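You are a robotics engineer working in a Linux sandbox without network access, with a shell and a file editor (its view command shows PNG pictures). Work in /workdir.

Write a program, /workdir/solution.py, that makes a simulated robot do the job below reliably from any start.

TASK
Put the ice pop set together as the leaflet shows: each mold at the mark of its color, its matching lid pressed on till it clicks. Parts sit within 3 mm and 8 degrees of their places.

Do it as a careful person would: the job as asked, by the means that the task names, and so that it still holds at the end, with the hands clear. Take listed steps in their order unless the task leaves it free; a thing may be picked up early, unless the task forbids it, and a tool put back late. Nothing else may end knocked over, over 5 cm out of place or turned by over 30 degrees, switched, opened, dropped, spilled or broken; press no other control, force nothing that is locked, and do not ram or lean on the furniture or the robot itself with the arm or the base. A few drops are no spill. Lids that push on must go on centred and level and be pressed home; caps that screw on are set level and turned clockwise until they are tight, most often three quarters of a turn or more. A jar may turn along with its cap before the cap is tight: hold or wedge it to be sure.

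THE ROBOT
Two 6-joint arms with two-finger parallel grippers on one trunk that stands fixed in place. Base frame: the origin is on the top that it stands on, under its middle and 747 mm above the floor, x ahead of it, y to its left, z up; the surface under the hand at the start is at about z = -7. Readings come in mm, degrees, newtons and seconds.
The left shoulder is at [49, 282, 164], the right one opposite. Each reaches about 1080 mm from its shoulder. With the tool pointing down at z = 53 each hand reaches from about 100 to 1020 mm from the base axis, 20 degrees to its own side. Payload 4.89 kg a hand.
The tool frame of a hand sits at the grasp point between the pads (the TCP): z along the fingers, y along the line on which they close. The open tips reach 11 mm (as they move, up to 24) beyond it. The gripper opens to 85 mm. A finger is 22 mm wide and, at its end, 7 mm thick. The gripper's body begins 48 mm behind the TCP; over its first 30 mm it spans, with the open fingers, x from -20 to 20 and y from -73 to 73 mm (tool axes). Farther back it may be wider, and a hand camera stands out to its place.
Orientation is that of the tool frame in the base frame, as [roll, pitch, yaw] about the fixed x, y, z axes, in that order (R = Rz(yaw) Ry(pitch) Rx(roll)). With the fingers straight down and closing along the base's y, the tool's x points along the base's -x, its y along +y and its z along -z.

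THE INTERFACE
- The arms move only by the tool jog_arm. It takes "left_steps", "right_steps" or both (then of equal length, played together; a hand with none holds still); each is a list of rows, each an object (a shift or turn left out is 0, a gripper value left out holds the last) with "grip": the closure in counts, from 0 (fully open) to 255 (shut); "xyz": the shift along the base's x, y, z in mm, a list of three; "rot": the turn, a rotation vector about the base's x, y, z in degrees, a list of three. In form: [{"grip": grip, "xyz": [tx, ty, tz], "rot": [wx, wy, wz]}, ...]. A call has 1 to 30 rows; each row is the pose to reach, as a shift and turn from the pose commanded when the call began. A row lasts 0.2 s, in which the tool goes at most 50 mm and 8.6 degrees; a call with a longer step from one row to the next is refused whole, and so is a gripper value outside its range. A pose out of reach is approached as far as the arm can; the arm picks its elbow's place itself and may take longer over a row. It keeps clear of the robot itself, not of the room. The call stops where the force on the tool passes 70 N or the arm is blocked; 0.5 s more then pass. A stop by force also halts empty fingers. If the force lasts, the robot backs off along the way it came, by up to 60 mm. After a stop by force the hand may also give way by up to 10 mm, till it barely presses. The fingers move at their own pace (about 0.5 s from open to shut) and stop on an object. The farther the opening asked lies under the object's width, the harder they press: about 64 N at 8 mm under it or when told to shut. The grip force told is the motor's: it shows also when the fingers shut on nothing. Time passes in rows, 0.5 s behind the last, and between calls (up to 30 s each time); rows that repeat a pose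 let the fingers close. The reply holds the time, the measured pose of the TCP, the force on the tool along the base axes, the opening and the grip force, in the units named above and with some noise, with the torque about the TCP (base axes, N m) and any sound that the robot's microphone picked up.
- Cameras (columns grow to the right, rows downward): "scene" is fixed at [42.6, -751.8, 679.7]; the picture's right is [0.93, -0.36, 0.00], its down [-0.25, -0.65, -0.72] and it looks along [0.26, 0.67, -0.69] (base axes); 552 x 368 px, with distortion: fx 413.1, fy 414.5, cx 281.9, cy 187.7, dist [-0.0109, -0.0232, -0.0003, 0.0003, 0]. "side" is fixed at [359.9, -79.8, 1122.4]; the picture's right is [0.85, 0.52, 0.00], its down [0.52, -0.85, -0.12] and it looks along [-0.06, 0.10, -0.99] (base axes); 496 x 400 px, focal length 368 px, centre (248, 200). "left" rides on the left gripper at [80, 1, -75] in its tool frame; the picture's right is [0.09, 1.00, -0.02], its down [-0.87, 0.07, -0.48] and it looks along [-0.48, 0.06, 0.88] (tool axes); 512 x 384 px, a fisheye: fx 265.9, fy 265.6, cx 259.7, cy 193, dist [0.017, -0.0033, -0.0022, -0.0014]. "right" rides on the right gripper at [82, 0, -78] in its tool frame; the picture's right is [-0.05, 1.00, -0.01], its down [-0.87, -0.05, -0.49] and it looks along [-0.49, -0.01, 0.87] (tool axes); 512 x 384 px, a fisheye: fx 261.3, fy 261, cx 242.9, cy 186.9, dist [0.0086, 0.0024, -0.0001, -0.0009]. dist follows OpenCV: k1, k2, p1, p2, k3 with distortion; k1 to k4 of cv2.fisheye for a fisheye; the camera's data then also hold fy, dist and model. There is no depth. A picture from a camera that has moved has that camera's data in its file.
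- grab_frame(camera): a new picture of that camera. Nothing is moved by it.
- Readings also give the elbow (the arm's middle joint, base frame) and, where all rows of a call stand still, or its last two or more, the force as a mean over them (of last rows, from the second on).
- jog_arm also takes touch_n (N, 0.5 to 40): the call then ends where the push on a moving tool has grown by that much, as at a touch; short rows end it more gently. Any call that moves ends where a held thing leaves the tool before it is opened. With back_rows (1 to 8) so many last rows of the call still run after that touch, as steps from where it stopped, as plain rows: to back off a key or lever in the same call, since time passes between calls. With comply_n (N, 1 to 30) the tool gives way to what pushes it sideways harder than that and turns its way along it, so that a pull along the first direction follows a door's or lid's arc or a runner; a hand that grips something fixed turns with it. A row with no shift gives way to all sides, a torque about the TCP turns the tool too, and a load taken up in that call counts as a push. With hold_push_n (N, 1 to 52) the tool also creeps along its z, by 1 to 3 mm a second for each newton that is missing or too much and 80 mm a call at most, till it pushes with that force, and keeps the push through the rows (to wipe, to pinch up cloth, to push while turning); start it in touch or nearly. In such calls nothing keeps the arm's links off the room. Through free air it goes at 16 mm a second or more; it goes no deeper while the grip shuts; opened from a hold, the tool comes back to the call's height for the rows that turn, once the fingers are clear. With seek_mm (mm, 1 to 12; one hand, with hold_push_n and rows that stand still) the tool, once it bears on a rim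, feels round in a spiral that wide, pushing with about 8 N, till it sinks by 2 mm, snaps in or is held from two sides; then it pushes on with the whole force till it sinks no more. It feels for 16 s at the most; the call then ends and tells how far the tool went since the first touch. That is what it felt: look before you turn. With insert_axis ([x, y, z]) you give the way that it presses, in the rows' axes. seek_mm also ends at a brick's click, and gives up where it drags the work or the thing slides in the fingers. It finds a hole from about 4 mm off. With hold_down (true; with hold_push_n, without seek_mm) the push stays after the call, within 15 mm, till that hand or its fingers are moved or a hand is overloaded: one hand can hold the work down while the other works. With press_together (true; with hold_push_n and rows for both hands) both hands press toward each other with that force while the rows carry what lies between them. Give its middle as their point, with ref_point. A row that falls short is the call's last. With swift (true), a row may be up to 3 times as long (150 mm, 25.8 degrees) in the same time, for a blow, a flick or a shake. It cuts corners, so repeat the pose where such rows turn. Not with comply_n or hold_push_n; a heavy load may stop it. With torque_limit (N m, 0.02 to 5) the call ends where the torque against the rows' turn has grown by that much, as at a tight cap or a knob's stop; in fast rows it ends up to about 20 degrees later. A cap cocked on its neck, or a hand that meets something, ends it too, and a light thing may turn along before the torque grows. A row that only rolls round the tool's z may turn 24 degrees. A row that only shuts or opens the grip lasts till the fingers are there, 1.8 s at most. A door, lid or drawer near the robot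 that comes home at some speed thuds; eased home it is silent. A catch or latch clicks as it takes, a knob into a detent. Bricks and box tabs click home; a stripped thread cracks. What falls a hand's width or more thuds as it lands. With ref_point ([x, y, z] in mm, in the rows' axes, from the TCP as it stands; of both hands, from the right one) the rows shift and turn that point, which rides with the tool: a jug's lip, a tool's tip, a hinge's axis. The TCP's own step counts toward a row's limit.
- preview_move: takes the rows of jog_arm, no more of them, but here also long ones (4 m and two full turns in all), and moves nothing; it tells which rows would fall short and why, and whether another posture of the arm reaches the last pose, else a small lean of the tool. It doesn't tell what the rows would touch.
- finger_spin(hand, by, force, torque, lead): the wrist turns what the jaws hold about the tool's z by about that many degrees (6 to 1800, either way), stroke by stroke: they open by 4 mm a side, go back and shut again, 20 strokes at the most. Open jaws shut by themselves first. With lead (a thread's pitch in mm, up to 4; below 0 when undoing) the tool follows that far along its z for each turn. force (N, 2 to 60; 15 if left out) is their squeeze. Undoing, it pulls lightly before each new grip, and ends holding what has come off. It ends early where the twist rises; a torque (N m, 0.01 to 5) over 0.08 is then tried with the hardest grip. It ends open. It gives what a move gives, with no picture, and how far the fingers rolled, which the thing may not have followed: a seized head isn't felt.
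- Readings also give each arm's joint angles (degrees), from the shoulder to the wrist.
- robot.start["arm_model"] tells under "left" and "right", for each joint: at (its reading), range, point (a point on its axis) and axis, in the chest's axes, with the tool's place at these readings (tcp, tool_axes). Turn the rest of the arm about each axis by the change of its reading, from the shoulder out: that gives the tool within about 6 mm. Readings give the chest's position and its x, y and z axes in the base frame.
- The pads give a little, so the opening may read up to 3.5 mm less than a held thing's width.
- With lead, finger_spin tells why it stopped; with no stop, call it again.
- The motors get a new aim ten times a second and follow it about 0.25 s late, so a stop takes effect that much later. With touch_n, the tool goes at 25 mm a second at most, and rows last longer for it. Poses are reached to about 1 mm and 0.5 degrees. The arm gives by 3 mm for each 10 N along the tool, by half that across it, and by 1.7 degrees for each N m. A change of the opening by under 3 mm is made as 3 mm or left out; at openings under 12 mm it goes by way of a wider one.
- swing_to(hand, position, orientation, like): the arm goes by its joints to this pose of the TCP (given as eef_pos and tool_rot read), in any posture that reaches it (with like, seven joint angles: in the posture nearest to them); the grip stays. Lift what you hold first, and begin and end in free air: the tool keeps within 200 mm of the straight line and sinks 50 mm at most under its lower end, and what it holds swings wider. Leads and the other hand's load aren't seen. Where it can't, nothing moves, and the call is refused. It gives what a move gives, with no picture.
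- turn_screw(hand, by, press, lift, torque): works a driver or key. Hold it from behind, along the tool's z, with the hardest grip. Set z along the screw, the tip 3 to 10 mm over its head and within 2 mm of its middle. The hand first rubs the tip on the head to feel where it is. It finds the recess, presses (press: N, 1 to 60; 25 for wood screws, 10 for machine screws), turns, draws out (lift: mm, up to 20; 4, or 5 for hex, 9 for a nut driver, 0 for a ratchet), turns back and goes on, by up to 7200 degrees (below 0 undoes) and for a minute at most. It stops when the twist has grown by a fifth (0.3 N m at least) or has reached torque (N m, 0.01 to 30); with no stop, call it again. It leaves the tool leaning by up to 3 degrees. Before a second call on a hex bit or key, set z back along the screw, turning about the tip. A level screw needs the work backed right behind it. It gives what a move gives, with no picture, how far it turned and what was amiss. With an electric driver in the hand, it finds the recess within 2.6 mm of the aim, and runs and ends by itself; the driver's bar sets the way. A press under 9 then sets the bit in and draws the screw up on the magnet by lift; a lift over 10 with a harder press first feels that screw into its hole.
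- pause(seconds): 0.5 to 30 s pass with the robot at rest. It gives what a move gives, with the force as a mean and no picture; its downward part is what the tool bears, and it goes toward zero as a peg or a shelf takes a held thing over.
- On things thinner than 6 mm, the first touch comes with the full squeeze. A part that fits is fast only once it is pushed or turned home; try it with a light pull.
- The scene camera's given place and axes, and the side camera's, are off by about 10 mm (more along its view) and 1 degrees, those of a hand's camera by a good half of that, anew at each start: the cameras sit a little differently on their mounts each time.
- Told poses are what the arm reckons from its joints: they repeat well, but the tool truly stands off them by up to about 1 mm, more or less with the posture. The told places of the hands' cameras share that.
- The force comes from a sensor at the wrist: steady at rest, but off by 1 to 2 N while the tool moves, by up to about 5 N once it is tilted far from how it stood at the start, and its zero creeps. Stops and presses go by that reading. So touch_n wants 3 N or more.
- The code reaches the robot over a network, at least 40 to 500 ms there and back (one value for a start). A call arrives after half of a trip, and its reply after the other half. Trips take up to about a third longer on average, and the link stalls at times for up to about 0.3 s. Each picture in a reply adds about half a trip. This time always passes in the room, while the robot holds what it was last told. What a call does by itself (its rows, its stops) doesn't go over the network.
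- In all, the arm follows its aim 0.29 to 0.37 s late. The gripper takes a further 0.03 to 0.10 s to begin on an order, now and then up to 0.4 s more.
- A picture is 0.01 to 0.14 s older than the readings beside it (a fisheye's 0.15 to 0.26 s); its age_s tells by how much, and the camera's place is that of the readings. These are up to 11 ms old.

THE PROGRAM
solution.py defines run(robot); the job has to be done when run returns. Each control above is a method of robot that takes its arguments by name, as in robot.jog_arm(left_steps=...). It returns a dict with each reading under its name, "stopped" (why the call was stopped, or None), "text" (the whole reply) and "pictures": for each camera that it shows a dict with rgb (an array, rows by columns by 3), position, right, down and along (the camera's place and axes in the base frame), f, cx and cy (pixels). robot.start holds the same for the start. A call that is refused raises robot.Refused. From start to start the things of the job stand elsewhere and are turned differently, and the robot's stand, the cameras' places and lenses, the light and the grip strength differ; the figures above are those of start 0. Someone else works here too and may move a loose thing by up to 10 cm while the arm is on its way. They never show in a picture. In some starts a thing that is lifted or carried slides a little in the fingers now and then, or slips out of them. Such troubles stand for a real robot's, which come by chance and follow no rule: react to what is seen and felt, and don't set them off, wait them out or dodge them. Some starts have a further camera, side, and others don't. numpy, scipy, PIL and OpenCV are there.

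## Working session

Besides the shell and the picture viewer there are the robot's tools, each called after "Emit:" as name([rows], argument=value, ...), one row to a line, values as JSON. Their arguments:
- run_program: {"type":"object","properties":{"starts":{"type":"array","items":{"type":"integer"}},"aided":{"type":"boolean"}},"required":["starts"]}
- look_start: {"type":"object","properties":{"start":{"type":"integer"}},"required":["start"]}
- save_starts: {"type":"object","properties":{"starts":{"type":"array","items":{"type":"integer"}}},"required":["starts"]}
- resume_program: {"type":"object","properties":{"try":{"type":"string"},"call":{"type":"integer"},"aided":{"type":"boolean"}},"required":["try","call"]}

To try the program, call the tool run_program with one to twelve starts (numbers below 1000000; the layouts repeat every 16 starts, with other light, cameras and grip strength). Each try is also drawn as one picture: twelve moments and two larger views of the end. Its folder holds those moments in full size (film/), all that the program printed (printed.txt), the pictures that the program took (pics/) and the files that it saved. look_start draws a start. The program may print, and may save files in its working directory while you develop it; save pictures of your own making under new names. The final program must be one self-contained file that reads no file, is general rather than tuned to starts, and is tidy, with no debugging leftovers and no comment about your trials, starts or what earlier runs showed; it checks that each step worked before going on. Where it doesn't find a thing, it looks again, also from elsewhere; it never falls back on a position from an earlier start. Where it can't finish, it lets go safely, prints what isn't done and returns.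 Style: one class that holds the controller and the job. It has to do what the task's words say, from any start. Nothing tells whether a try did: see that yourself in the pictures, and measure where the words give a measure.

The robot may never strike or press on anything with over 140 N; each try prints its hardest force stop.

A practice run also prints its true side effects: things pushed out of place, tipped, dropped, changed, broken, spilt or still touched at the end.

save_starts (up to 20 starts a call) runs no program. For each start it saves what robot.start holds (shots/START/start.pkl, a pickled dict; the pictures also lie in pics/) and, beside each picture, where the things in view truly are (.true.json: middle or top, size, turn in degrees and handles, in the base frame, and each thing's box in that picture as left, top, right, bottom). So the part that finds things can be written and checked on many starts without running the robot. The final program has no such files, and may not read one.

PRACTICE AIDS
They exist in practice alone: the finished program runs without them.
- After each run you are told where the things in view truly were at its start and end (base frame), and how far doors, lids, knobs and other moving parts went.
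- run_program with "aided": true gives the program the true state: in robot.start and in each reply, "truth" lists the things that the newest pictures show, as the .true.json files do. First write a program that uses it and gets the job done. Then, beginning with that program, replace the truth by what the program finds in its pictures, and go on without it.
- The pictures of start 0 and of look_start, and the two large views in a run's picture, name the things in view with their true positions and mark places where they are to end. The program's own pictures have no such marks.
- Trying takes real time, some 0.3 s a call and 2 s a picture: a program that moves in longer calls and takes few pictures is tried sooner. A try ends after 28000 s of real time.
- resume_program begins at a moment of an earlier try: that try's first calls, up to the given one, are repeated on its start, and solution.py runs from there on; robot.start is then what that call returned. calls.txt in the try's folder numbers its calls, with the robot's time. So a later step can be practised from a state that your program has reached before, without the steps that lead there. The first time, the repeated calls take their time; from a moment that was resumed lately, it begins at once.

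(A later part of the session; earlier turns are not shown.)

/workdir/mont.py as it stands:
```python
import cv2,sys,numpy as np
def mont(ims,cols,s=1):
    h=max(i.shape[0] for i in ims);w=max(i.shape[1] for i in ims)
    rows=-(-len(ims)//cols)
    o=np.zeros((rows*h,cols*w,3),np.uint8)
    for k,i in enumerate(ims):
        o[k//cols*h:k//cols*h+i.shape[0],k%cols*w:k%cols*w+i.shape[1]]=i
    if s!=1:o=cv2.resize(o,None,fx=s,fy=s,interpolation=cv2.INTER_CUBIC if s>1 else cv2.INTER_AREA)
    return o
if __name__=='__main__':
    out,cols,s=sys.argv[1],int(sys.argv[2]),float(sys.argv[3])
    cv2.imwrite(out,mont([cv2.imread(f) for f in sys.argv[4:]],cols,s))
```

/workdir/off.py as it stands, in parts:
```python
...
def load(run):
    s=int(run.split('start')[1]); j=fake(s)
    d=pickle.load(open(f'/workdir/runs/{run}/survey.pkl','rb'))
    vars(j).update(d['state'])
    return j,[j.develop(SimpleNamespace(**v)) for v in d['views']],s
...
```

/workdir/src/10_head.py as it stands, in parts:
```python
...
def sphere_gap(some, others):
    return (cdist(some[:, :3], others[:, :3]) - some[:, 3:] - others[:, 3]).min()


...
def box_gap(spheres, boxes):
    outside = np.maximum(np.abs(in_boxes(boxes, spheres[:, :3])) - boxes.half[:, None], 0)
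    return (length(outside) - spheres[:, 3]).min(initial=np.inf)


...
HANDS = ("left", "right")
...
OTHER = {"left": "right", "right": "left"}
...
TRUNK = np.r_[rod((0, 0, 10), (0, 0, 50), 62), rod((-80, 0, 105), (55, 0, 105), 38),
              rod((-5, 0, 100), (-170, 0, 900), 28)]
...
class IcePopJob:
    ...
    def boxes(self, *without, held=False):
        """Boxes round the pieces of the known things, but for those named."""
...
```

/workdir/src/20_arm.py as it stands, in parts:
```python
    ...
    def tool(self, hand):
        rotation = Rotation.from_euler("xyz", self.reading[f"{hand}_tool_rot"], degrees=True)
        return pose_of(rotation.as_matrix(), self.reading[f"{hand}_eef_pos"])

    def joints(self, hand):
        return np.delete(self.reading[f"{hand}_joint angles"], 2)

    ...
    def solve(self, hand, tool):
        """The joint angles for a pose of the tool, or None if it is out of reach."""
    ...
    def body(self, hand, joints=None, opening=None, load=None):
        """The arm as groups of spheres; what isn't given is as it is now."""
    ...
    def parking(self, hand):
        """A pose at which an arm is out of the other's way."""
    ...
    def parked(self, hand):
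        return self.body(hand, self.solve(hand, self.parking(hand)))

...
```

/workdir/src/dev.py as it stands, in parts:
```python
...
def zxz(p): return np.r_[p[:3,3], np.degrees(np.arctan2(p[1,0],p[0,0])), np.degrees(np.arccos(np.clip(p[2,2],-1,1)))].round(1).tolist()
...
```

```bash
cd /workdir && cat src/40_know.py src/50_plan.py
```

```text
    # ------------------------------------------------------------ getting to know the scene

    def read_marks(self, hand):
        """Find the frame on the table and read which color belongs to which hole."""
        for x, y, heading in ((440, 0, 0), (440, 120, -30), (440, -120, 30), (330, 0, 0),
                              (520, 0, 40), (350, 200, 0), (350, -200, 0)):
            view = self.look(hand, [x, y, self.table], 470, heading, 78)
            smooth = cv2.blur(view.raw, (5, 5)).reshape(-1, 3)
            white = smooth[smooth.min(1) >= np.percentile(smooth.min(1), 99)].mean(0)
            self.gains[hand] = white.mean() / white
            pose, slots = self.find_marks(self.develop(view), self.table + FRAME_ON_TABLE)
            if len(slots) == 6:
                self.slots = slots
            if pose is not None and len(self.slots["red"]) == 1:
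                self.frame.pose = pose
                return
        raise RuntimeError("the frame's marks aren't found")

    def sight_marks(self, hand):
        """Views of the frame from all round, each with the pixels of the marks' middles."""
        sightings = []
        for distance, heading, dip in ((400, 0, 85), (290, 0, 55), (270, -55, 60), (260, -110, 78),
                                       (255, -50, 95), (255, 50, 95), (260, 110, 78), (270, 55, 60)):
            view = self.look(hand, self.frame.pose[:3, 3], distance, heading, dip)
            pose, _ = self.find_marks(view, self.frame.pose[2, 3])
            if pose is not None:
                result = self.fit(self.frame, pose, [view], FREE, 12)
                if result.score > 0.7 and result.seen > 0.7:
                    self.frame.pose = pose
                    sightings.append((view, result.pose))
        return sightings

    def solve_mounts(self, sightings):
        """Fit the cameras' mounts, the set's scale and the frame's pose as each hand saw it.

        Returns these and the worst view's miss in pixels.
        """
        def unpack(values):
            return [(shift(v[:3]) @ turn(v[3:6]), shift(v[6:9]) @ turn(v[9] * Z))
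                    for v in values[1:].reshape(-1, 10)]

        def misses(values):
            rows = []
            for (mount, frame), seen in zip(unpack(values), sightings.values()):
                for view, pose in seen:
                    mounted = SimpleNamespace(**{**vars(view), "pose": view.told @ mount})
                    rows.append(project(mounted, apply(frame, MARKS * values[0]))
                                - project(view, apply(pose, MARKS * self.scale)))
            return np.ravel(rows)

        guess = [self.scale]
        for seen in sightings.values():
            pose = seen[-1][1]
            guess += [0] * 6 + [*pose[:3, 3], np.degrees(np.arctan2(pose[1, 0], pose[0, 0]))]
        result = least_squares(misses, guess, x_scale="jac")
        worst = length(result.fun.reshape(-1, 6, 2)).mean(1).max()
        return unpack(result.x), result.x[0], worst

    def calibrate(self):
        """Learn the cameras' mounts and color casts, the set's scale and the table's height."""
        sightings = {}
        for hand in HANDS:
            self.park(OTHER[hand])
            for _ in range(4):
                self.read_marks(hand)
                seen = self.sight_marks(hand)
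                if len(seen) >= 6 and self.solve_mounts({hand: seen})[2] < 1.2:
                    break
            else:
                raise RuntimeError(f"the {hand} camera's views of the frame don't agree")
            sightings[hand] = seen
            bar = np.linspace(-80 * X, 80 * X, 9)[None]
            white = np.concatenate([sample(view.raw, project(view, apply(pose, bar)))[0]
                                    for view, pose in seen]) + 1.0
            self.gains[hand] = np.median(white.mean(1, keepdims=True) / white, axis=0)
        solved, self.scale, _ = self.solve_mounts(sightings)
        self.mount = {hand: mount for hand, (mount, _) in zip(HANDS, solved)}
        self.frame.pose = solved[-1][1]
        self.table = np.mean([frame[2, 3] for _, frame in solved]) - FRAME_ON_TABLE * self.scale

    def notice(self, views):
        """Bring the poses of the loose things up to date."""
        for color in ("wood", "teal", *COLORS):
            things = [thing for thing in self.things
                      if thing.color == color and not thing.seated and thing.in_tool is None]
            claims, taken, doubtful = [], [], []
            for thing in things:
                sure = False
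                if thing.pose is not None:
                    fit = self.fit(thing, thing.pose, views, RESTING if color in COLORS else LEVEL, 5)
                    if fit.seen > 0.7 and fit.score > 0.7 and fit.merit > thing.merit / 2:
                        claims.append((max(fit.merit, thing.merit), thing, fit.pose))
                    elif fit.seen < 0.5 or fit.score > 0.35:
                        claims.append((thing.merit, thing, thing.pose))
                    sure = fit.seen > 0.7 and fit.score > 0.85
                if sure:
                    taken.append(fit.middle)
                if not sure or fit.merit < 50:
                    doubtful.append(thing)
            claims += [(fit.merit, thing, fit.pose) for thing in doubtful
                       for fit in self.spot(thing, views, taken, resting=True)]
            taken = []
            for thing in things:
                thing.pose, thing.merit = None, 0.0
            for merit, thing, pose in sorted(claims, key=lambda claim: -claim[0]):
                middle = apply(pose, self.middle(thing))
                if thing.pose is None and all(length((middle - place)[:2]) > 25 for place in taken):
                    thing.pose, thing.merit = pose, merit
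                    taken.append(middle)

    def make_way(self, hand):
        """Give a camera a free view."""
        if self.held[OTHER[hand]] is None or self.held[OTHER[hand]] is self.frame:
            self.park(OTHER[hand])

    def sweep(self, hand):
        """Look over the middle of the table and the hand's side of it."""
        self.make_way(hand)
        side, views = SIDE[hand], []
        for x, y, distance, heading, dip in ((280, 0, 470, 0, 90), (330, 330, 420, 0, 92),
                                             (500, 300, 420, -20, 75)):
            views.append(self.look(hand, [x, side * y, self.table], distance, side * heading, dip))
            if len(views) != 2:
                self.notice(views)
        return views

    def survey(self):
        """Find the leaflet, the loose things and the walls."""
        views = []
        for y, distance in ((-80, 480), (80, 480), (0, 380), (180, 400), (-160, 400)):
            views.append(self.look("right", [660, y, 110], distance, 0, 45))
            self.leaflet.pose = self.find_leaflet(views)
            if self.leaflet.pose is not None:
                break
        else:
            raise RuntimeError("the leaflet isn't found")
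        ahead = unit(self.leaflet.pose[:3, 1] * [1, 1, 0])
        self.bounds["far"] = (self.leaflet.pose[:3, 3] + 230 * ahead, ahead)
        self.sweep("right")
        self.surveyed = True
        self.bounds["left"] = self.find_wall(self.sweep("left"), np.degrees(np.arcsin(ahead[1])))

    def inspect(self, thing, hand, target):
        """Look closely at a place from two sides. Returns the views and the best fit of the thing."""
        self.make_way(hand)
        away = target - self.shoulder[hand]
        heading = np.degrees(np.arctan2(away[1], away[0])) + 10 * thing.troubles * self.rng.normal()
        distance = 250 if thing.color in COLORS else 330
        views = [self.look(hand, target, distance, heading + aside, 68) for aside in (-65, 65)]
        self.notice(views)
        if thing is self.frame:
            guesses = [self.find_marks(view, self.table + z)[0] for view in views for z in (20, 50, 80)]
            if thing.seated:
                guesses = [self.find_marks(view, thing.pose[2, 3])[0] for view in views]
            fits = [self.fit(thing, pose, views, LEVEL if thing.seated else FREE, 16)
                    for pose in guesses if pose is not None]
        else:
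            taken = [apply(other.pose, self.middle(other)) for other in self.things
                     if other is not thing and other.color == thing.color and other.merit > 50
                     and not other.seated]
            fits = self.spot(thing, views, taken, resting=True)
            if thing.color in COLORS and not any(fit.score > 0.8 for fit in fits):
                fits += self.spot(thing, views, taken, resting=False)
        return views, max((fit for fit in fits if fit.score > 0.62), key=lambda fit: fit.merit, default=None)

    def locate(self, thing, hands=HANDS):
        """Find a thing exactly: where it was last seen, or else anywhere on the table."""
        places = [] if thing.pose is None else [apply(thing.pose, self.middle(thing))]
        visited, sweeps = [], list(hands)
        while (places or sweeps) and len(visited) < 8:
            if places:
                visited.append(np.minimum(places.pop(0), [np.inf, np.inf, self.table + 80]))
                hand = max(hands, key=lambda hand: SIDE[hand] * visited[-1][1])
                views, fit = self.inspect(thing, hand, visited[-1])
                if fit and length((fit.middle - visited[-1])[:2]) < 60:
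                    thing.pose, thing.merit = thing.pose if thing.seated else fit.pose, fit.merit
                    self.relocate(thing, fit.pose)
                    return
                found = [fit.middle] if fit else []
            else:
                views = self.sweep(sweeps.pop(0 if thing.kind == "mold" else -1))
                found = [] if thing.pose is None else [apply(thing.pose, self.middle(thing))]
            for place in found + self.clues(thing, views):
                if all(length((place - other)[:2]) > 50 for other in visited + places):
                    places.append(place)
        raise RuntimeError(f"the {thing.name} isn't found")

    def clues(self, thing, views):
        """Places where something of the thing's color shows that nothing known accounts for."""
        if thing is self.frame:
            poses = [self.find_marks(view, self.table + 50)[0] for view in views]
            return [pose[:3, 3] for pose in poses if pose is not None]
        alike = [other for other in self.things
                 if other is not thing and other.color == thing.color and other.pose is not None]
        known = [apply(other.pose, z * Z) for other in alike for z in (20, 50, 80)]
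        if thing.color in COLORS:
            known.append(apply(self.frame.pose, MARKS[self.slots[thing.color][0]] * self.scale))
        leaflet = self.boxes(*(other for other in self.things if other is not self.leaflet))
        blobs = [blob for view in views
                 for blob in self.blobs(view, thing.color, self.table + 30, 200, 70000)
                 if np.all(np.abs(blob.point[:2] - [350, 0]) < [450, 700])
                 and self.visible(view, blob.point[None], leaflet)[0]
                 and all(length(np.cross(unit(blob.point - view.pose[:3, 3]), blob.point - point)) > 20
                         for point in known)]
        return [blob.point for blob in sorted(blobs, key=lambda blob: -blob.size)[:3]]

    # ------------------------------------------------------------ planning

    def top_grasps(self, thing):
        """The two grasps from straight above. A grasp has the tool's pose in the thing's axes."""
        tips, width, spare = TOP_GRASPS[thing.kind]
        width *= self.scale
        tool = shift((tips * self.scale + tip_reach(width)) * Z) @ DOWN
        return [SimpleNamespace(tool=tool @ turn(flip * Z), width=width, opening=width + spare, cost=0.0)
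                for flip in (0, 180)]

    def side_grasps(self, thing):
        """Grasps across a part, from roughly above, as deep as the table allows."""
        leans = [0] if thing.pose[2, 2] > 0.9 else [0, 11, -11, 22, -22]
        for (z, widths, cost), face, lean, pitch, flip in product(
                WAISTS[thing.kind], range(4), leans, range(-48, 85, 12), (0, 180)):
            width = widths[face % 2] * self.scale
            tool = (shift(z * self.scale * Z) @ turn((90 * face + lean) * Z) @ turn((90 + pitch) * X)
                    @ turn((90 + flip) * Z))
            across, closing, ahead, height = (thing.pose @ tool)[2]
            if ahead < -0.55:
                spare = height - self.table - 3 - 11 * abs(across) - (width / 2 + 14) * abs(closing)
                depth = min(spare / -ahead, 13)
                if depth > 1.5:
                    tilt = np.degrees(np.arccos(min(-ahead, 1)))
                    yield SimpleNamespace(
                        tool=tool @ shift((depth - tip_reach(width)) * Z), width=width,
                        opening=width + 16, cost=4 + cost + (lean / 6) ** 2 + tilt / 9 + 10 / depth)

    def approach_room(self, hand, tool, opening, other, boxes):
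        """The least room on the straight way in along the fingers."""
        room = np.inf
        for back in np.linspace(0, APPROACH, 4):
            room = min(room, self.room_at(hand, tool @ shift(-back * Z), other, boxes, opening))
            if room < 0:
                break
        return room

    def ranked_grasps(self, thing):
        """The free grasps of a thing where it is, as (cost, hand, grasp), the best first."""
        grasps = [] if thing is self.frame else list(self.side_grasps(thing))
        own = self.boxes(*(other for other in self.things if other is not thing))
        grasps = [grasp for grasp in grasps if box_gap(
            moved(thing.pose @ grasp.tool, gripper_spheres(round(grasp.width + 12))), own) > 0]
        if thing.pose[2, 2] > 0.6:
            grasps += self.top_grasps(thing)
        boxes, ranked = self.boxes(thing), []
        for hand in HANDS:
            other = self.parked(OTHER[hand])
            for grasp in grasps:
                tool = thing.pose @ grasp.tool
                room = self.approach_room(hand, tool, grasp.opening, other, boxes)
                if room > 1.2:
                    reach_over = max(0, -SIDE[hand] * tool[1, 3]) / 100
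                    variety = thing.troubles * self.rng.random()
                    ranked.append((grasp.cost + reach_over + variety + 40 / min(room, 12), hand, grasp))
        return sorted(ranked, key=lambda choice: choice[0])

    def seat(self, thing, slot=None):
        """The pose at which a thing belongs, or that which it would have in another slot."""
        if thing is self.frame:
            return self.stand.pose @ shift(FRAME_ON_STAND * self.scale * Z)
        hole = HOLES[self.slots[thing.color][0] if slot is None else slot]
        sunk = FLANGE if thing.kind == "mold" else FLANGE - RIM + PLATE
        return self.frame.pose @ shift((hole - sunk * Z) * self.scale)

    def easiest_turn(self, hand, thing, grasp, pose, yaws):
        """The pose, turned by one of the yaws, at which the hand sets a thing down best; or None."""
        beneath = [self.frame, self.parts.get(("mold", thing.color))]
        other, boxes, best = self.parked(OTHER[hand]), self.boxes(thing, *beneath), (-np.inf, None)
        for yaw in yaws:
            turned = pose_of((turn(yaw * Z) @ pose)[:3, :3], pose[:3, 3])
            room = min(self.room_at(hand, shift(up * Z) @ turned @ grasp.tool, other, boxes,
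                                    grasp.width + RELEASE) for up in (0, 30, HOVER))
            if room > 1.5:
                merit = min(room, 20) - abs(self.solve(hand, turned @ grasp.tool)[5]) / 10
                best = max(best, (merit, turned), key=lambda choice: choice[0])
        return best[1]

    def meeting(self, giver, thing, held):
        """A pose at which the giver can hand a part over, and the taker's grasp; or None."""
        taker, boxes, best = OTHER[giver], self.boxes(thing), (7, None)
        wrist = -held.tool[:3, 2]
        roll = turn(np.degrees(np.arctan2(wrist[1], -wrist[0])) * Z)
        for place, heading, tilt in product(MEETINGS, (0, 25, -25), (45, 25, 65)):
            pose = (shift(place + self.table * Z) @ turn((heading + 90 * SIDE[taker]) * Z)
                    @ turn(tilt * Y) @ roll @ shift(-self.middle(thing)))
            joints = self.solve(giver, pose @ held.tool)
            if joints is None or box_gap(moved(pose, rod(0 * Z, 100 * Z, 30)), boxes) < 25:
                continue
            for grasp in self.top_grasps(thing):
                room = self.approach_room(taker, pose @ grasp.tool, grasp.opening,
                                          self.body(giver, joints, held.width), boxes)
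                if room > best[0]:
                    other = self.body(taker, self.solve(taker, pose @ grasp.tool), grasp.width)
                    room = min(room, self.approach_room(giver, pose @ held.tool, held.width + RELEASE,
                                                        other, boxes))
                if room > best[0] + 1:
                    best = (room, (pose, grasp))
            if best[0] > 12:
                break
        return best[1]

    def next_step(self, hand, thing, grasp):
        """With this grasp, the step that brings a thing nearer to its seat; or None."""
        tips = apply(grasp.tool, tip_reach(grasp.width) * Z)
        if grasp.tool[2, 2] < -0.6 and tips[2] > (TOP_GRASPS[thing.kind][0] - 5) * self.scale:
            seat = self.easiest_turn(hand, thing, grasp, self.seat(thing), (0, 180))
            return None if seat is None else partial(self.set_in, hand, seat)
        plan = thing is not self.frame and grasp.tool[2, 0] < 0 and self.meeting(hand, thing, grasp)
        return partial(self.hand_over, hand, *plan) if plan else None

    def choose(self, thing):
        """A hand and a grasp: one that leads on if there is a good one, or else the best."""
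        ranked = self.ranked_grasps(thing)
        if not ranked:
            raise RuntimeError(f"no grasp of the {thing.name} is free")
        for cost, hand, grasp in ranked[:30]:
            if cost < ranked[0][0] + 9 and self.next_step(hand, thing, grasp):
                return hand, grasp
        return ranked[0][1:]
```

```bash
cd /workdir && cat src/60_hand.py src/70_job.py src/90_main.py src/t_job.py
```

```text
    # ------------------------------------------------------------ handling

    def grasp_of(self, hand):
        return SimpleNamespace(tool=inverse(self.held[hand].in_tool), width=self.opening(hand))

    def measure_held(self, hand, views):
        """Find how a thing lies in the hand, also if it has slid or swung between the pads."""
        thing, tool = self.held[hand], self.tool(hand)
        pads, fits = tool @ shift(14 * Z), []
        for slip in SLIPS:
            guess = pads @ slip @ inverse(pads) @ thing.pose
            fits.append(self.fit(thing, guess, views, GRIPPED, 12, tool[:3, :3]))
            if fits[-1].score > 0.85:
                break
        fit = max(fits, key=lambda fit: fit.score)
        if fit.score < 0.5:
            raise RuntimeError(f"the {thing.name} isn't seen in the {hand} hand")
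        thing.pose, thing.in_tool = fit.pose, inverse(tool) @ fit.pose

    def take(self, hand, thing, grasp):
        """Feel the last straight way into a grasp and close the fingers, or back out again."""
        start, tool = self.tool(hand), thing.pose @ grasp.tool
        touched = self.follow(hand, [tool], step=6, touch_n=4)
        if length(self.tool(hand)[:3, 3] - tool[:3, 3]) < 4:
            self.trim(hand, self.tool(hand) @ shift(-2 * Z) if touched else tool)
            self.set_opening(hand, grasp.width - 11)
            if -5 < self.opening(hand) - grasp.width < 4.5:
                thing.in_tool, thing.width = inverse(self.tool(hand)) @ thing.pose, self.opening(hand)
                self.held = {hand: thing, OTHER[hand]: None}
                return
            self.set_opening(hand, grasp.opening)
        self.follow(hand, [start], step=15)
        raise RuntimeError(f"the {hand} hand hasn't got hold of the {thing.name}")

    def let_go(self, hand, way_out):
        if self.held[hand] is not None:
            self.held[hand].in_tool, self.held[hand] = None, None
        self.set_opening(hand, self.opening(hand) + RELEASE)
        self.follow(hand, [shift(way_out) @ self.tool(hand)], step=20)

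    def pick(self, thing):
        hand, grasp = self.choose(thing)
        self.park(OTHER[hand])
        self.set_opening(hand, grasp.opening)
        self.travel(hand, thing.pose @ grasp.tool @ shift(-APPROACH * Z))
        fit = self.fit(thing, thing.pose, [self.picture(hand)], RESTING)
        if fit.seen > 0.3 and (fit.score < 0.45 or length(fit.pose[:3, 3] - thing.pose[:3, 3]) > 5):
            raise RuntimeError(f"the {thing.name} isn't where it was")
        if fit.seen > 0.5 and fit.score > 0.75:
            thing.pose = fit.pose
        self.take(hand, thing, grasp)
        way_out = thing.pose[:3, 2] if thing.pose[2, 2] > 0.8 else -self.tool(hand)[:3, 2]
        self.arrive(hand, [shift(APPROACH * way_out) @ self.tool(hand)], step=15)
        self.measure_held(hand, [self.picture(hand)])

    def hand_over(self, giver, pose, grasp):
        taker, thing = OTHER[giver], self.held[giver]
        self.park(taker)
        self.travel(giver, pose @ inverse(thing.in_tool))
        self.set_opening(taker, grasp.opening)
        self.travel(taker, pose @ grasp.tool @ shift(-APPROACH * Z))
        self.measure_held(giver, [self.picture(giver), self.picture(taker)])
        tool = thing.pose @ grasp.tool
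        if self.approach_room(taker, tool, grasp.opening, self.body(giver), self.boxes()) < 3:
            raise RuntimeError(f"the {thing.name} has slid in the {giver} hand")
        self.arrive(taker, [tool @ shift(-40 * Z)], step=20)
        self.take(taker, thing, grasp)
        self.let_go(giver, -APPROACH * self.tool(giver)[:3, 2])
        self.measure_held(taker, [self.picture(giver), self.picture(taker)])

    def lay_down(self, hand):
        """Put what a hand holds on the freest spot of the table."""
        thing, grasp, boxes = self.held[hand], self.grasp_of(hand), self.boxes()
        rest = min((turn(tilt) @ turn(flip * Z) for tilt, _ in RESTS[thing.kind] for flip in (0, 180)),
                   key=lambda pose: (pose @ grasp.tool)[2, 2])
        height = self.table - apply(rest, np.concatenate(self.pieces(thing)))[:, 2].min()
        spots = sorted(product(range(330, 540, 35), range(-330, 340, 55), [height]),
                       key=lambda spot: abs(spot[1]) / 8 - box_gap(np.array([[*spot, 0]]), boxes))
        for spot in spots[:8]:
            pose = self.easiest_turn(hand, thing, grasp, shift(spot + 3 * Z) @ rest, range(0, 360, 30))
            if pose is not None:
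                self.park(OTHER[hand])
                self.travel(hand, shift(50 * Z) @ pose @ grasp.tool)
                self.follow(hand, [shift(-4 * Z) @ pose @ grasp.tool], step=5, touch_n=4)
                self.let_go(hand, -APPROACH * self.tool(hand)[:3, 2])
                return
        raise RuntimeError(f"there is no room to lay the {thing.name} down")

    def sight_seat(self, hand, seat):
        """Measure a held thing and its seat with both cameras, whose views the marks tie together."""
        thing, helper = self.held[hand], OTHER[hand]
        ahead = seat[:3, 1] * -np.sign(seat[:3, 1] @ [0.8, SIDE[helper], 0])
        heading = np.degrees(np.arctan2(ahead[1], ahead[0])) + 8 * thing.troubles * self.rng.normal()
        views = [self.look(helper, apply(thing.pose, self.middle(thing)), 290, heading, 40),
                 self.picture(hand)]
        if thing is self.frame:
            self.measure_held(hand, views[1:])
        fits = [self.fit(self.frame, self.frame.pose, [view], RESTING) for view in views]
        if min(fit.score for fit in fits) > 0.7:
            hole = apply(inverse(self.frame.pose), seat[:3, 3]) * [1, 1, 0]
            views[0].pose = shift(apply(fits[1].pose, hole) - apply(fits[0].pose, hole)) @ views[0].pose
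        base = self.stand if thing is self.frame else self.frame
        fit = self.fit(base, base.pose, views[:1] if base is self.stand else views, LEVEL)
        if fit.score < 0.6:
            self.locate(base, [helper])
            raise RuntimeError(f"the {base.name} wasn't where it had been")
        seat = fit.pose @ inverse(base.pose) @ seat
        self.relocate(base, fit.pose)
        self.measure_held(hand, views)
        return seat

    def press(self, hand):
        """Press a lid on, harder and harder till it clicks. Tells whether it has."""
        for force in (15, 28, 40, 52):
            if not self.clicked:
                self.jog(hand, [{}] * 10, hold_push_n=force, insert_axis=[0, 0, -1])
        if not self.clicked:
            self.jog(hand, [{"xyz": [0, 0, -2.5]}] * 4)
        for _ in range(4):
            force = np.array(self.reading[f"{hand}_wrist_force"])
            if force[2] > 5:
                self.jog(hand, [{"xyz": (force * [0.1, 0.1, 0.25]).tolist()}] * 2)
        return self.clicked

    def set_in(self, hand, seat):
        """Lower a thing into its seat till it is felt there, press a lid on, let go and look."""
        thing = self.held[hand]
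        hover = shift((35 if thing is self.frame else HOVER) * Z)
        self.park(OTHER[hand])
        self.travel(hand, hover @ seat @ inverse(thing.in_tool))
        seat = self.sight_seat(hand, seat)
        goal = seat @ inverse(thing.in_tool)
        self.trim(hand, hover @ goal)
        self.clicked = False
        if not self.follow(hand, [shift(16 * Z) @ goal], step=6, touch_n=5):
            self.trim(hand, shift(16 * Z) @ goal)
            self.follow(hand, [shift(-5 * Z) @ goal], step=2, touch_n=5)
        if 4.5 < self.tool(hand)[2, 3] - goal[2, 3] < 15:
            self.jog(hand, [{}] * 4, hold_push_n=12, seek_mm=4, insert_axis=[0, 0, -1])
        if self.tool(hand)[2, 3] - goal[2, 3] > 5.5:
            self.follow(hand, [hover @ goal], step=15)
            raise RuntimeError(f"the {thing.name} hasn't gone in")
        fast = thing.kind != "lid"
        if thing.kind == "lid" and goal[2, 2] < -0.985:
            thing.presses += 1
            fast = self.press(hand) or thing.presses > 2
        thing.pose = seat
        self.let_go(hand, 80 * Z)
        thing.seated = fast
        thing.seated = fast and self.sits(thing, [self.picture(each) for each in HANDS])

    def sits(self, thing, views):
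        """Whether the views show a thing where it was put."""
        fit = self.fit(thing, thing.pose, views, SEATED)
        level = {"frame": 0, "mold": FLANGE, "lid": PLATE}[thing.kind] * self.scale * Z
        offset, vector = difference(thing.pose @ shift(level), fit.pose @ shift(level))
        return fit.seen < 0.3 or (fit.score > 0.4 and (
            fit.score < 0.75 or (length(offset) < 3 and length(vector) < 6)))

    # ------------------------------------------------------------ the job

    def bring_home(self, thing):
        """Take one step after another, each from the state at hand, till a thing is seated."""
        failures = 0
        for _ in range(16):
            hand = next((hand for hand in HANDS if self.held[hand] is not None), None)
            try:
                if hand is None:
                    self.locate(thing)
                    self.pick(thing)
                else:
                    step = (self.held[hand] is thing and failures < 3
                            and self.next_step(hand, thing, self.grasp_of(hand)))
                    (step or partial(self.lay_down, hand))()
                failures = 0
            except RuntimeError as trouble:
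                print(f"{thing.name}: {trouble}")
                failures += 1
                thing.troubles = min(thing.troubles + 1, 5)
            if thing.seated or failures > 5:
                return

    def assemble(self):
        self.calibrate()
        self.survey()
        self.locate(self.stand)
        for group in [[self.frame]] + [[self.parts[kind, color] for color in colors]
                                       for kind, colors in STEPS]:
            for thing in group * 2:
                if not thing.seated:
                    self.bring_home(thing)
            if not all(thing.seated for thing in group):
                raise RuntimeError("a step of the leaflet can't be finished")

    def run(self):
        try:
            self.assemble()
        except RuntimeError as trouble:
            print(f"Giving up: {trouble}")
        for hand in HANDS * 2:
            try:
                if self.held[hand] is not None:
                    self.lay_down(hand)
                self.park(hand)
            except RuntimeError as trouble:
                print(f"While withdrawing: {trouble}")
        left = [thing.name for thing in (self.frame, *self.parts.values()) if not thing.seated]
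        print("Not in place: " + ", ".join(left) if left else "The set is put together.")


def run(robot):
    IcePopJob(robot).run()
import sys
class Dev(IcePopJob):
    views=[]; out=open('log.txt','w')
    def say(s,*a): print(len(s.robot.log)-1,*a,file=s.out,flush=True)
    def picture(s,h):
        v=super().picture(h); v.truth=s.robot.truth; v.call=len(s.robot.log)-1; v.tool=s.tool(h)
        v.things=[dict(vars(t)) for t in s.things]; v.held={k:t and t.name for k,t in s.held.items()}
        s.views.append({k:x for k,x in vars(v).items() if k not in('rgb','hsv')}); return v
    def take_reading(s,r):
        if r.get('heard') or (r.get('stopped') and 'as was asked' not in r['stopped']): s.say('!!',r.get('heard'),r.get('stopped'),r['left_wrist_force'],r['right_wrist_force'])
        super().take_reading(r)
    def jog(s,h,rows,**o):
        r=super().jog(h,rows,**o); who=sys._getframe(1).f_code.co_name
        if 'hold_push_n' in o or who=='press': s.say('  push',o.get('hold_push_n'),o.get('seek_mm'),s.tool(h)[:3,3],s.reading[h+'_wrist_force'])
        return r
    def follow(s,h,poses,**o):
        r=super().follow(h,poses,**o)
        if r: s.say('  touch',sys._getframe(1).f_code.co_name,o,difference(poses[-1],s.tool(h))[0].round(1))
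        return r
    def fit(s,t,guess,views,*a):
        f=super().fit(t,guess,views,*a); who=sys._getframe(1).f_code.co_name
        if who in('spot','notice','sight_marks'): return f
        m=shift(s.middle(t)); d=difference(guess@m,f.pose@m); e=''
        if s.robot.truth:
            c=[q@turn(a*Z)@m for k,q in true_poses(s.robot.truth) if k==t.kind for a in(0,180)]
            if c: e=min((difference(q,f.pose@m) for q in c),key=lambda d:length(d[0])+length(d[1])); e='err %.1f %.1f'%(length(e[0]),length(e[1]))
        s.say('  fit',who,t.name,'score %.2f seen %.2f moved %.1f %.1f'%(f.score,f.seen,length(d[0]),length(d[1])),e)
        return f
def wrap(name):
    def f(s,*a,**k):
        s.say(name,*[x if isinstance(x,str) else getattr(x,'name','') for x in a])
        try: r=getattr(IcePopJob,name)(s,*a,**k)
        except RuntimeError as e: s.say('!! error in',name,e); raise
        if name=='take': s.say('  width %.1f want %.1f cost %.1f'%(s.opening(a[0]),a[2].width,a[2].cost),s.reading[a[0]+'_grasp_force'],s.reading[a[0]+'_wrist_force'])
        if name=='set_in' and not all(t.seated for t in s.things if t is s.now): s.say('!! not seated'); print('not seated',s.now.name)
        return r
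    setattr(Dev,name,f)
for n in 'locate inspect sweep pick take hand_over lay_down set_in'.split(): wrap(n)
def home(s,t): s.now=t; s.say('==',t.name); IcePopJob.bring_home(s,t)
Dev.bring_home=home
def run(robot):
    j=Dev(Spy(robot))
    if j.robot.truth: true_poses(j.robot.truth)
    try: j.run()
    except Exception: traceback.print_exc()
    j.say('cpu',time.process_time())
    pickle.dump(dict(views=j.views,state={k:x for k,x in vars(j).items() if k not in('robot',)}),open('survey.pkl','wb'))
```

```bash
cd /workdir && cat off.py src/dev.py build.sh; grep -n -E '==|!!' runs/012_start0/log.txt | cut -c1-200
```

```text
from lib import *
import glob,json,truth
def fake(s):
    st=pickle.load(open(f'/workdir/shots/{s}/start.pkl','rb'))
    return IcePopJob(SimpleNamespace(start=st,Refused=Exception))
def load(run):
    s=int(run.split('start')[1]); j=fake(s)
    d=pickle.load(open(f'/workdir/runs/{run}/survey.pkl','rb'))
    vars(j).update(d['state'])
    return j,[j.develop(SimpleNamespace(**v)) for v in d['views']],s
RUNS=['006_start%d'%k for k in (0,1,18,3,4,5,8,12)]+['008_start%d'%k for k in (7,9,13,14)]
WALLS={0:(12,612),1:(1.5,564),2:(-11,614),3:(-8,590),4:(-9.5,686),5:(-1,654),7:(-1.5,570),8:(-.5,604),9:(-12,648),12:(3,714),13:(-2,560),14:(-4.5,556)}
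def world(s):
    j=fake(s); tr=truth.things(s); T=true_poses(tr); j.scale=true_poses.scale; j.surveyed=True
    cols={'mold':list(COLORS),'lid':list(COLORS)}
    for (k,p),t in zip(T,tr):
        if k in cols:
            if k=='lid' and t['tilt']>109: p=p@turn(90*Z)
            j.parts[k,cols[k].pop()].pose=p
        else: getattr(j,k).pose=p
        if k=='stand': j.table=p[2,3]
        if k=='leaflet': lf=t
    q=j.leaflet.pose@shift([0,-lf['size'][1]/2-8,0]); q[2,3]=j.table; j.leaflet.pose=q@turn(55*X)
    yaw,off=WALLS.get(s%16,(lf['yaw']+90,q[1,3]+580))
    j.bounds['left']=(np.array([330,off,0]),turn(yaw*Z)[:3,1]); j.bounds['far']=(apply(q,[0,220,0]),q[:3,1])
    return j
LAYOUTS=[0,1,18,3,4,5,6,7,8,9,10,11,12,13,14,15]
from mont import mont
def show(run,calls,cols=3,s=1,out='v/a.png',crop=None):
    j,vs,_=load(run); ims=[]
    for c in calls:
        v=vs[c] if c<0 else min(vs,key=lambda v:abs(v.call-c))
        ts=[SimpleNamespace(**t) for t in v.things]; j.leaflet=ts[3]
        im=draw(j,v,[(j.pieces(t),t.pose,(255,0,255)) for t in ts if t.pose is not None],s)
        if crop: im=im[crop[1]*s:crop[3]*s,crop[0]*s:crop[2]*s].copy()
        cv2.putText(im,'%d %s'%(v.call,v.hand),(3,14),0,.5,(0,255,255)); ims.append(im)
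    cv2.imwrite(out,mont(ims,cols))
def at(run,call):
    j,vs,_=load(run); k=int(np.argmin([abs(v.call-call) for v in vs])); v=vs[k]
    for t,d in zip(j.things,v.things): vars(t).update(d)
    j.held={h:n and [t for t in j.things if t.name==n][0] for h,n in v.held.items()}
    return j,vs[:k+1]
if __name__=='__main__':
    import sys; show(sys.argv[1],[int(a) for a in sys.argv[2:]])
def terr(j,t,pose,v):
    c=[q@turn(a*Z)@shift(j.middle(t)) for k,q in true_poses(v.truth) if k==t.kind for a in(0,180)]
    e=min((difference(q,pose@shift(j.middle(t))) for q in c),key=lambda d:length(d[0])+length(d[1]))
    return '%s %s'%((e[0]@pose[:3,:3]).round(1),(e[1]@pose[:3,:3]).round(1))


import pickle, time, traceback
np.set_printoptions(suppress=True, precision=2, linewidth=200)
def zxz(p): return np.r_[p[:3,3], np.degrees(np.arctan2(p[1,0],p[0,0])), np.degrees(np.arccos(np.clip(p[2,2],-1,1)))].round(1).tolist()
class Spy:
    def __init__(s, robot): s.r=robot; s.start=robot.start; s.Refused=robot.Refused; s.log=[('start',{},robot.start)]; s.truth=robot.start.get('truth')
    def __getattr__(s, name):
        def call(**kw):
            try: r=getattr(s.r,name)(**kw)
            except s.Refused as e: s.log.append((name,kw,str(e))); raise
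            s.log.append(name); s.truth=r.get('truth') or s.truth
            return r
        return call
    def save(s): pickle.dump(s.log,open('log.pkl','wb'))
KINDS={'drying block':('block',29),'ice pop mold':('mold',43),'stick lid':('lid',48.3),'ice pop stand':('stand',35.75),'mold frame':('frame',0.15),'ice pop set leaflet':('leaflet',0)}
def true_poses(truth):
    sc=[t['size'][0]/{'ice pop stand':252,'mold frame':242}[t['name']] for t in truth if t['name'] in('ice pop stand','mold frame')]
    if sc: true_poses.scale=np.mean(sc)
    return [(KINDS[t['name']][0], shift(t['centre'])@turn(t['yaw']*Z)@turn(t['tilt']*X)@shift(-KINDS[t['name']][1]*true_poses.scale*Z)) for t in truth if t['name'] in KINDS]
def draw(j,v,items,sc=1):
    im=cv2.resize(np.ascontiguousarray(v.raw[...,::-1]),None,fx=sc,fy=sc,interpolation=cv2.INTER_CUBIC)
    for pieces,pose,col in items:
        pts=apply(pose,outline(pieces,apply(inverse(pose),v.pose[:3,3]),2.5)[0])
        for p in project(v,pts):
            cv2.circle(im,tuple(((p+.5)*sc-.5).round().astype(int).tolist()),0,col,-1)
    return im
def draw_world(j,v,sc=1): return draw(j,v,[(j.pieces(t),t.pose,(255,0,255)) for t in j.things if t.pose is not None],sc)
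#!/bin/bash
# build.sh [test file]: concatenates the sources
cd /workdir
if [ -n "$1" ]; then cat src/[1-8][0-9]_*.py src/dev.py src/$1 > solution.py; else cat src/[1-9][0-9]_*.py > solution.py; fi
cat src/[1-8][0-9]_*.py src/dev.py > lib.py
python3 -m py_compile solution.py
5:88 == white frame
25:129 == purple mold
57:214 == blue mold
88:272 == green mold
92:281 !! error in pick the right hand finds no free way
96:289 !! error in pick the right hand finds no free way
100:297 !! error in pick the right hand finds no free way
131:356 == yellow mold
134:361 !! error in inspect the left hand fell short: no room for the arm
135:361 !! error in locate the left hand fell short: no room for the arm
138:362 !! error in inspect the left hand fell short: no room for the arm
139:362 !! error in locate the left hand fell short: no room for the arm
170:421 == orange mold
173:425 !! error in inspect the left hand finds no free way
174:425 !! error in locate the left hand finds no free way
216:486 == red mold
258:547 == purple lid
261:547 !! error in inspect the left hand finds no free way
262:547 !! error in locate the left hand finds no free way
265:547 !! error in inspect the left hand finds no free way
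266:547 !! error in locate the left hand finds no free way
281:585 !! snap None [0.3, 0.1, 0.3] [-3.7, -6.7, 27.9]
286:593 == blue lid
306:652 !! snap None [-4.4, 5.7, 26.9] [0.0, 0.0, -0.2]
311:660 == green lid
314:660 !! error in inspect the left hand finds no free way
315:660 !! error in locate the left hand finds no free way
318:660 !! error in inspect the left hand finds no free way
319:660 !! error in locate the left hand finds no free way
322:660 !! error in inspect the left hand finds no free way
323:660 !! error in locate the left hand finds no free way
326:660 !! error in inspect the left hand finds no free way
327:660 !! error in locate the left hand finds no free way
330:660 !! error in inspect the left hand finds no free way
331:660 !! error in locate the left hand finds no free way
334:660 !! error in inspect the left hand finds no free way
335:660 !! error in locate the left hand finds no free way
336:660 == green lid
339:660 !! error in inspect the left hand finds no free way
340:660 !! error in locate the left hand finds no free way
343:660 !! error in inspect the left hand finds no free way
344:660 !! error in locate the left hand finds no free way
347:660 !! error in inspect the left hand finds no free way
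348:660 !! error in locate the left hand finds no free way
351:660 !! error in inspect the left hand finds no free way
352:660 !! error in locate the left hand finds no free way
355:660 !! error in inspect the left hand finds no free way
356:660 !! error in locate the left hand finds no free way
359:660 !! error in inspect the left hand finds no free way
360:660 !! error in locate the left hand finds no free way
```

```bash
cd /workdir && grep -n -E '==|!!' runs/012_start3/log.txt | cut -c1-260; ls runs/012_start0 | head -20
```

```text
5:88 == white frame
26:127 == purple mold
46:189 == blue mold
77:249 == green mold
108:308 == yellow mold
129:369 == orange mold
156:429 == red mold
165:449 !! thud stopped in row 21 (left hand): the held thing left the tool; the commanded pose is now the measured one [1.5, -1.4, 0.2] [0.0, -0.2, -0.9]
166:449 !! error in hand_over the red mold has slipped from the left hand
187:513 == purple lid
207:569 !! snap None [-4.3, 1.4, 30.1] [-0.2, 0.5, -0.7]
212:577 == blue lid
228:613 !! snap None [1.0, -1.5, -0.4] [-7.4, -2.5, 28.2]
233:621 == green lid
264:677 !! snap None [-4.5, 1.2, 26.6] [0.1, -0.4, -1.4]
269:685 == yellow lid
278:705 !! thud stopped in row 22 (right hand): the held thing left the tool; the commanded pose is now the measured one [1.4, -1.3, -0.3] [-0.8, 1.9, 0.4]
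279:705 !! error in hand_over the yellow lid has slipped from the right hand
299:765 !! snap stopped in row 4 (right hand): it sank and bears again, or is held from two sides; the commanded pose is now the measured one [1.0, -1.1, 0.3] [0.1, -0.4, -0.8]
302:771 == orange lid
322:828 !! snap None [-4.4, 4.5, 29.8] [0.0, 0.3, -1.3]
327:836 == red lid
348:895 !! snap None [-5.5, 2.6, 27.4] [0.4, 0.0, -1.0]
calls.txt
film
film.png
log.txt
pics
printed.txt
solution.py
survey.pkl
```

```bash
cd /workdir && cat > a.py <<'EOF'
from off import *
j,vs,s=load('012_start0')
for h in HANDS: print(h,j.joints(h),zxz(j.tool(h)), j.solve(h,j.tool(h)))
print(j.limits['left'].T)
print(j.bounds)
def parts(j,arm,other,boxes):
    links = np.r_[arm.fore, arm.head] + [0, 0, 0, 8]
    outer = np.r_[links, arm.gripper]
    moving = np.r_[outer, arm.upper]
    return dict(box=box_gap(moving, boxes), trunk=sphere_gap(outer, TRUNK), other=sphere_gap(moving, other.whole),
                   self1=sphere_gap(np.r_[arm.head, arm.gripper], np.r_[arm.foot, arm.upper]),
                   self2=sphere_gap(arm.gripper, arm.fore),
                   table=5 * (outer[:, 2] - outer[:, 3] - j.table).min(),
                   **{k:((point - outer[:, :3]) @ outward - outer[:, 3]).min() for k,(point, outward) in j.bounds.items()})
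for h in HANDS:
    print(h,{k:round(v,1) for k,v in parts(j,j.body(h),j.body(OTHER[h]),j.boxes()).items()})
    print('park',zxz(j.parking(h)),j.solve(h,j.parking(h)),{k:round(v,1) for k,v in parts(j,j.parked(h),j.body(OTHER[h]),j.boxes()).items()})
for t in j.things: print(t.name,t.pose is not None and zxz(t.pose),t.seated)
EOF
python3 a.py; sed -n '355,364p;422,427p' runs/012_start0/calls.txt | cut -c1-300
```

```text
left [-19.9 -24.8 111.5  86.7  89.9 -19.9] [399.7, 400.4, 330.1, -180.0, 179.9] [-19.95 -24.86 111.55  86.65  89.91 -19.95]
right [-20.  -24.7 111.5  86.6  89.7 -20. ] [400.4, -399.8, 329.6, -179.9, 179.7] [-19.96 -24.69 111.49  86.6   89.75 -20.06]
[[-167.  -92.    5.  -63. -167. -172.]
 [ 167.  109.  161.  270.  167.  172.]]
{'left': (array([330., 600.,   0.]), array([-0.21,  0.98,  0.  ])), 'far': (array([805.03,  91.04,  -6.7 ]), array([0.98, 0.22, 0.  ])), 'right': (array([  -0., -740.,   -0.]), array([-0., -1., -0.])), 'near': (array([-420.,   -0.,   -0.]), array([-1., -0., -0.]))}
left {'box': np.float64(155.4), 'trunk': np.float64(124.4), 'other': np.float64(304.6), 'self1': np.float64(241.4), 'self2': np.float64(104.0), 'table': np.float64(1559.9), 'left': np.float64(36.6), 'far': np.float64(268.5), 'right': np.float64(888.4), 'near': np.float64(249.3)}
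park [400.0, 400.0, 330.0, 180.0, 180.0] [-19.79 -24.81 111.55  86.73  90.   -19.79] {'box': np.float64(155.5), 'trunk': np.float64(124.5), 'other': np.float64(304.8), 'self1': np.float64(241.3), 'self2': np.float64(103.8), 'table': np.float64(1558.7), 'left': np.float64(37.1), 'far': np.float64(268.8), 'right': np.float64(888.6), 'near': np.float64(249.1)}
right {'box': np.float64(93.4), 'trunk': np.float64(124.4), 'other': np.float64(304.6), 'self1': np.float64(241.4), 'self2': np.float64(104.2), 'table': np.float64(1555.9), 'left': np.float64(650.7), 'far': np.float64(440.7), 'right': np.float64(193.0), 'near': np.float64(250.1)}
park [400.0, -400.0, 330.0, 180.0, 180.0] [-19.83 -24.81 111.55  86.73  90.   -19.83] {'box': np.float64(93.7), 'trunk': np.float64(124.3), 'other': np.float64(304.7), 'self1': np.float64(241.3), 'self2': np.float64(103.8), 'table': np.float64(1558.7), 'left': np.float64(650.5), 'far': np.float64(441.2), 'right': np.float64(193.9), 'near': np.float64(249.1)}
white frame [284.8, -4.7, 73.3, -70.3, 0.0] True
teal stand [284.8, -4.7, -6.6, 109.7, 0.0] False
wood block [317.9, -275.3, -6.5, 101.0, 0.0] False
white leaflet [580.4, 41.5, -6.7, -77.6, 55.0] False
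purple mold [231.0, 50.5, 4.2, 109.7, 0.0] True
blue mold [254.6, -15.5, 4.2, 109.7, 0.0] True
green mold [278.3, -81.5, 4.2, 109.7, 0.0] True
yellow mold [291.4, 72.1, 4.2, 109.7, 0.0] True
orange mold [315.0, 6.1, 4.2, 109.7, 0.0] True
red mold [338.6, -59.9, 4.2, 109.7, 0.0] True
purple lid [231.0, 50.5, 35.2, -70.3, 0.0] True
blue lid [254.6, -15.5, 35.2, -70.3, 0.0] True
green lid [192.4, -476.2, 25.2, 146.9, 106.0] False
yellow lid [310.2, -231.2, 1.7, 100.4, 0.2] False
orange lid [498.2, -198.7, 25.4, 16.4, 106.6] False
red lid [401.7, -454.3, 25.2, 135.6, 106.3] False
355 684.9 s pause
356 685.0 s grab_frame
357 690.3 s jog_arm
358 697.1 s jog_arm
359 698.2 s pause
360 698.4 s grab_frame
361 699.8 s jog_arm
362 700.7 s jog_arm
363 702.0 s jog_arm
364 703.2 s pause
422 806.0 s jog_arm
423 812.0 s jog_arm
424 813.1 s pause
425 813.2 s grab_frame
426 815.0 s jog_arm
427 816.2 s pause
```

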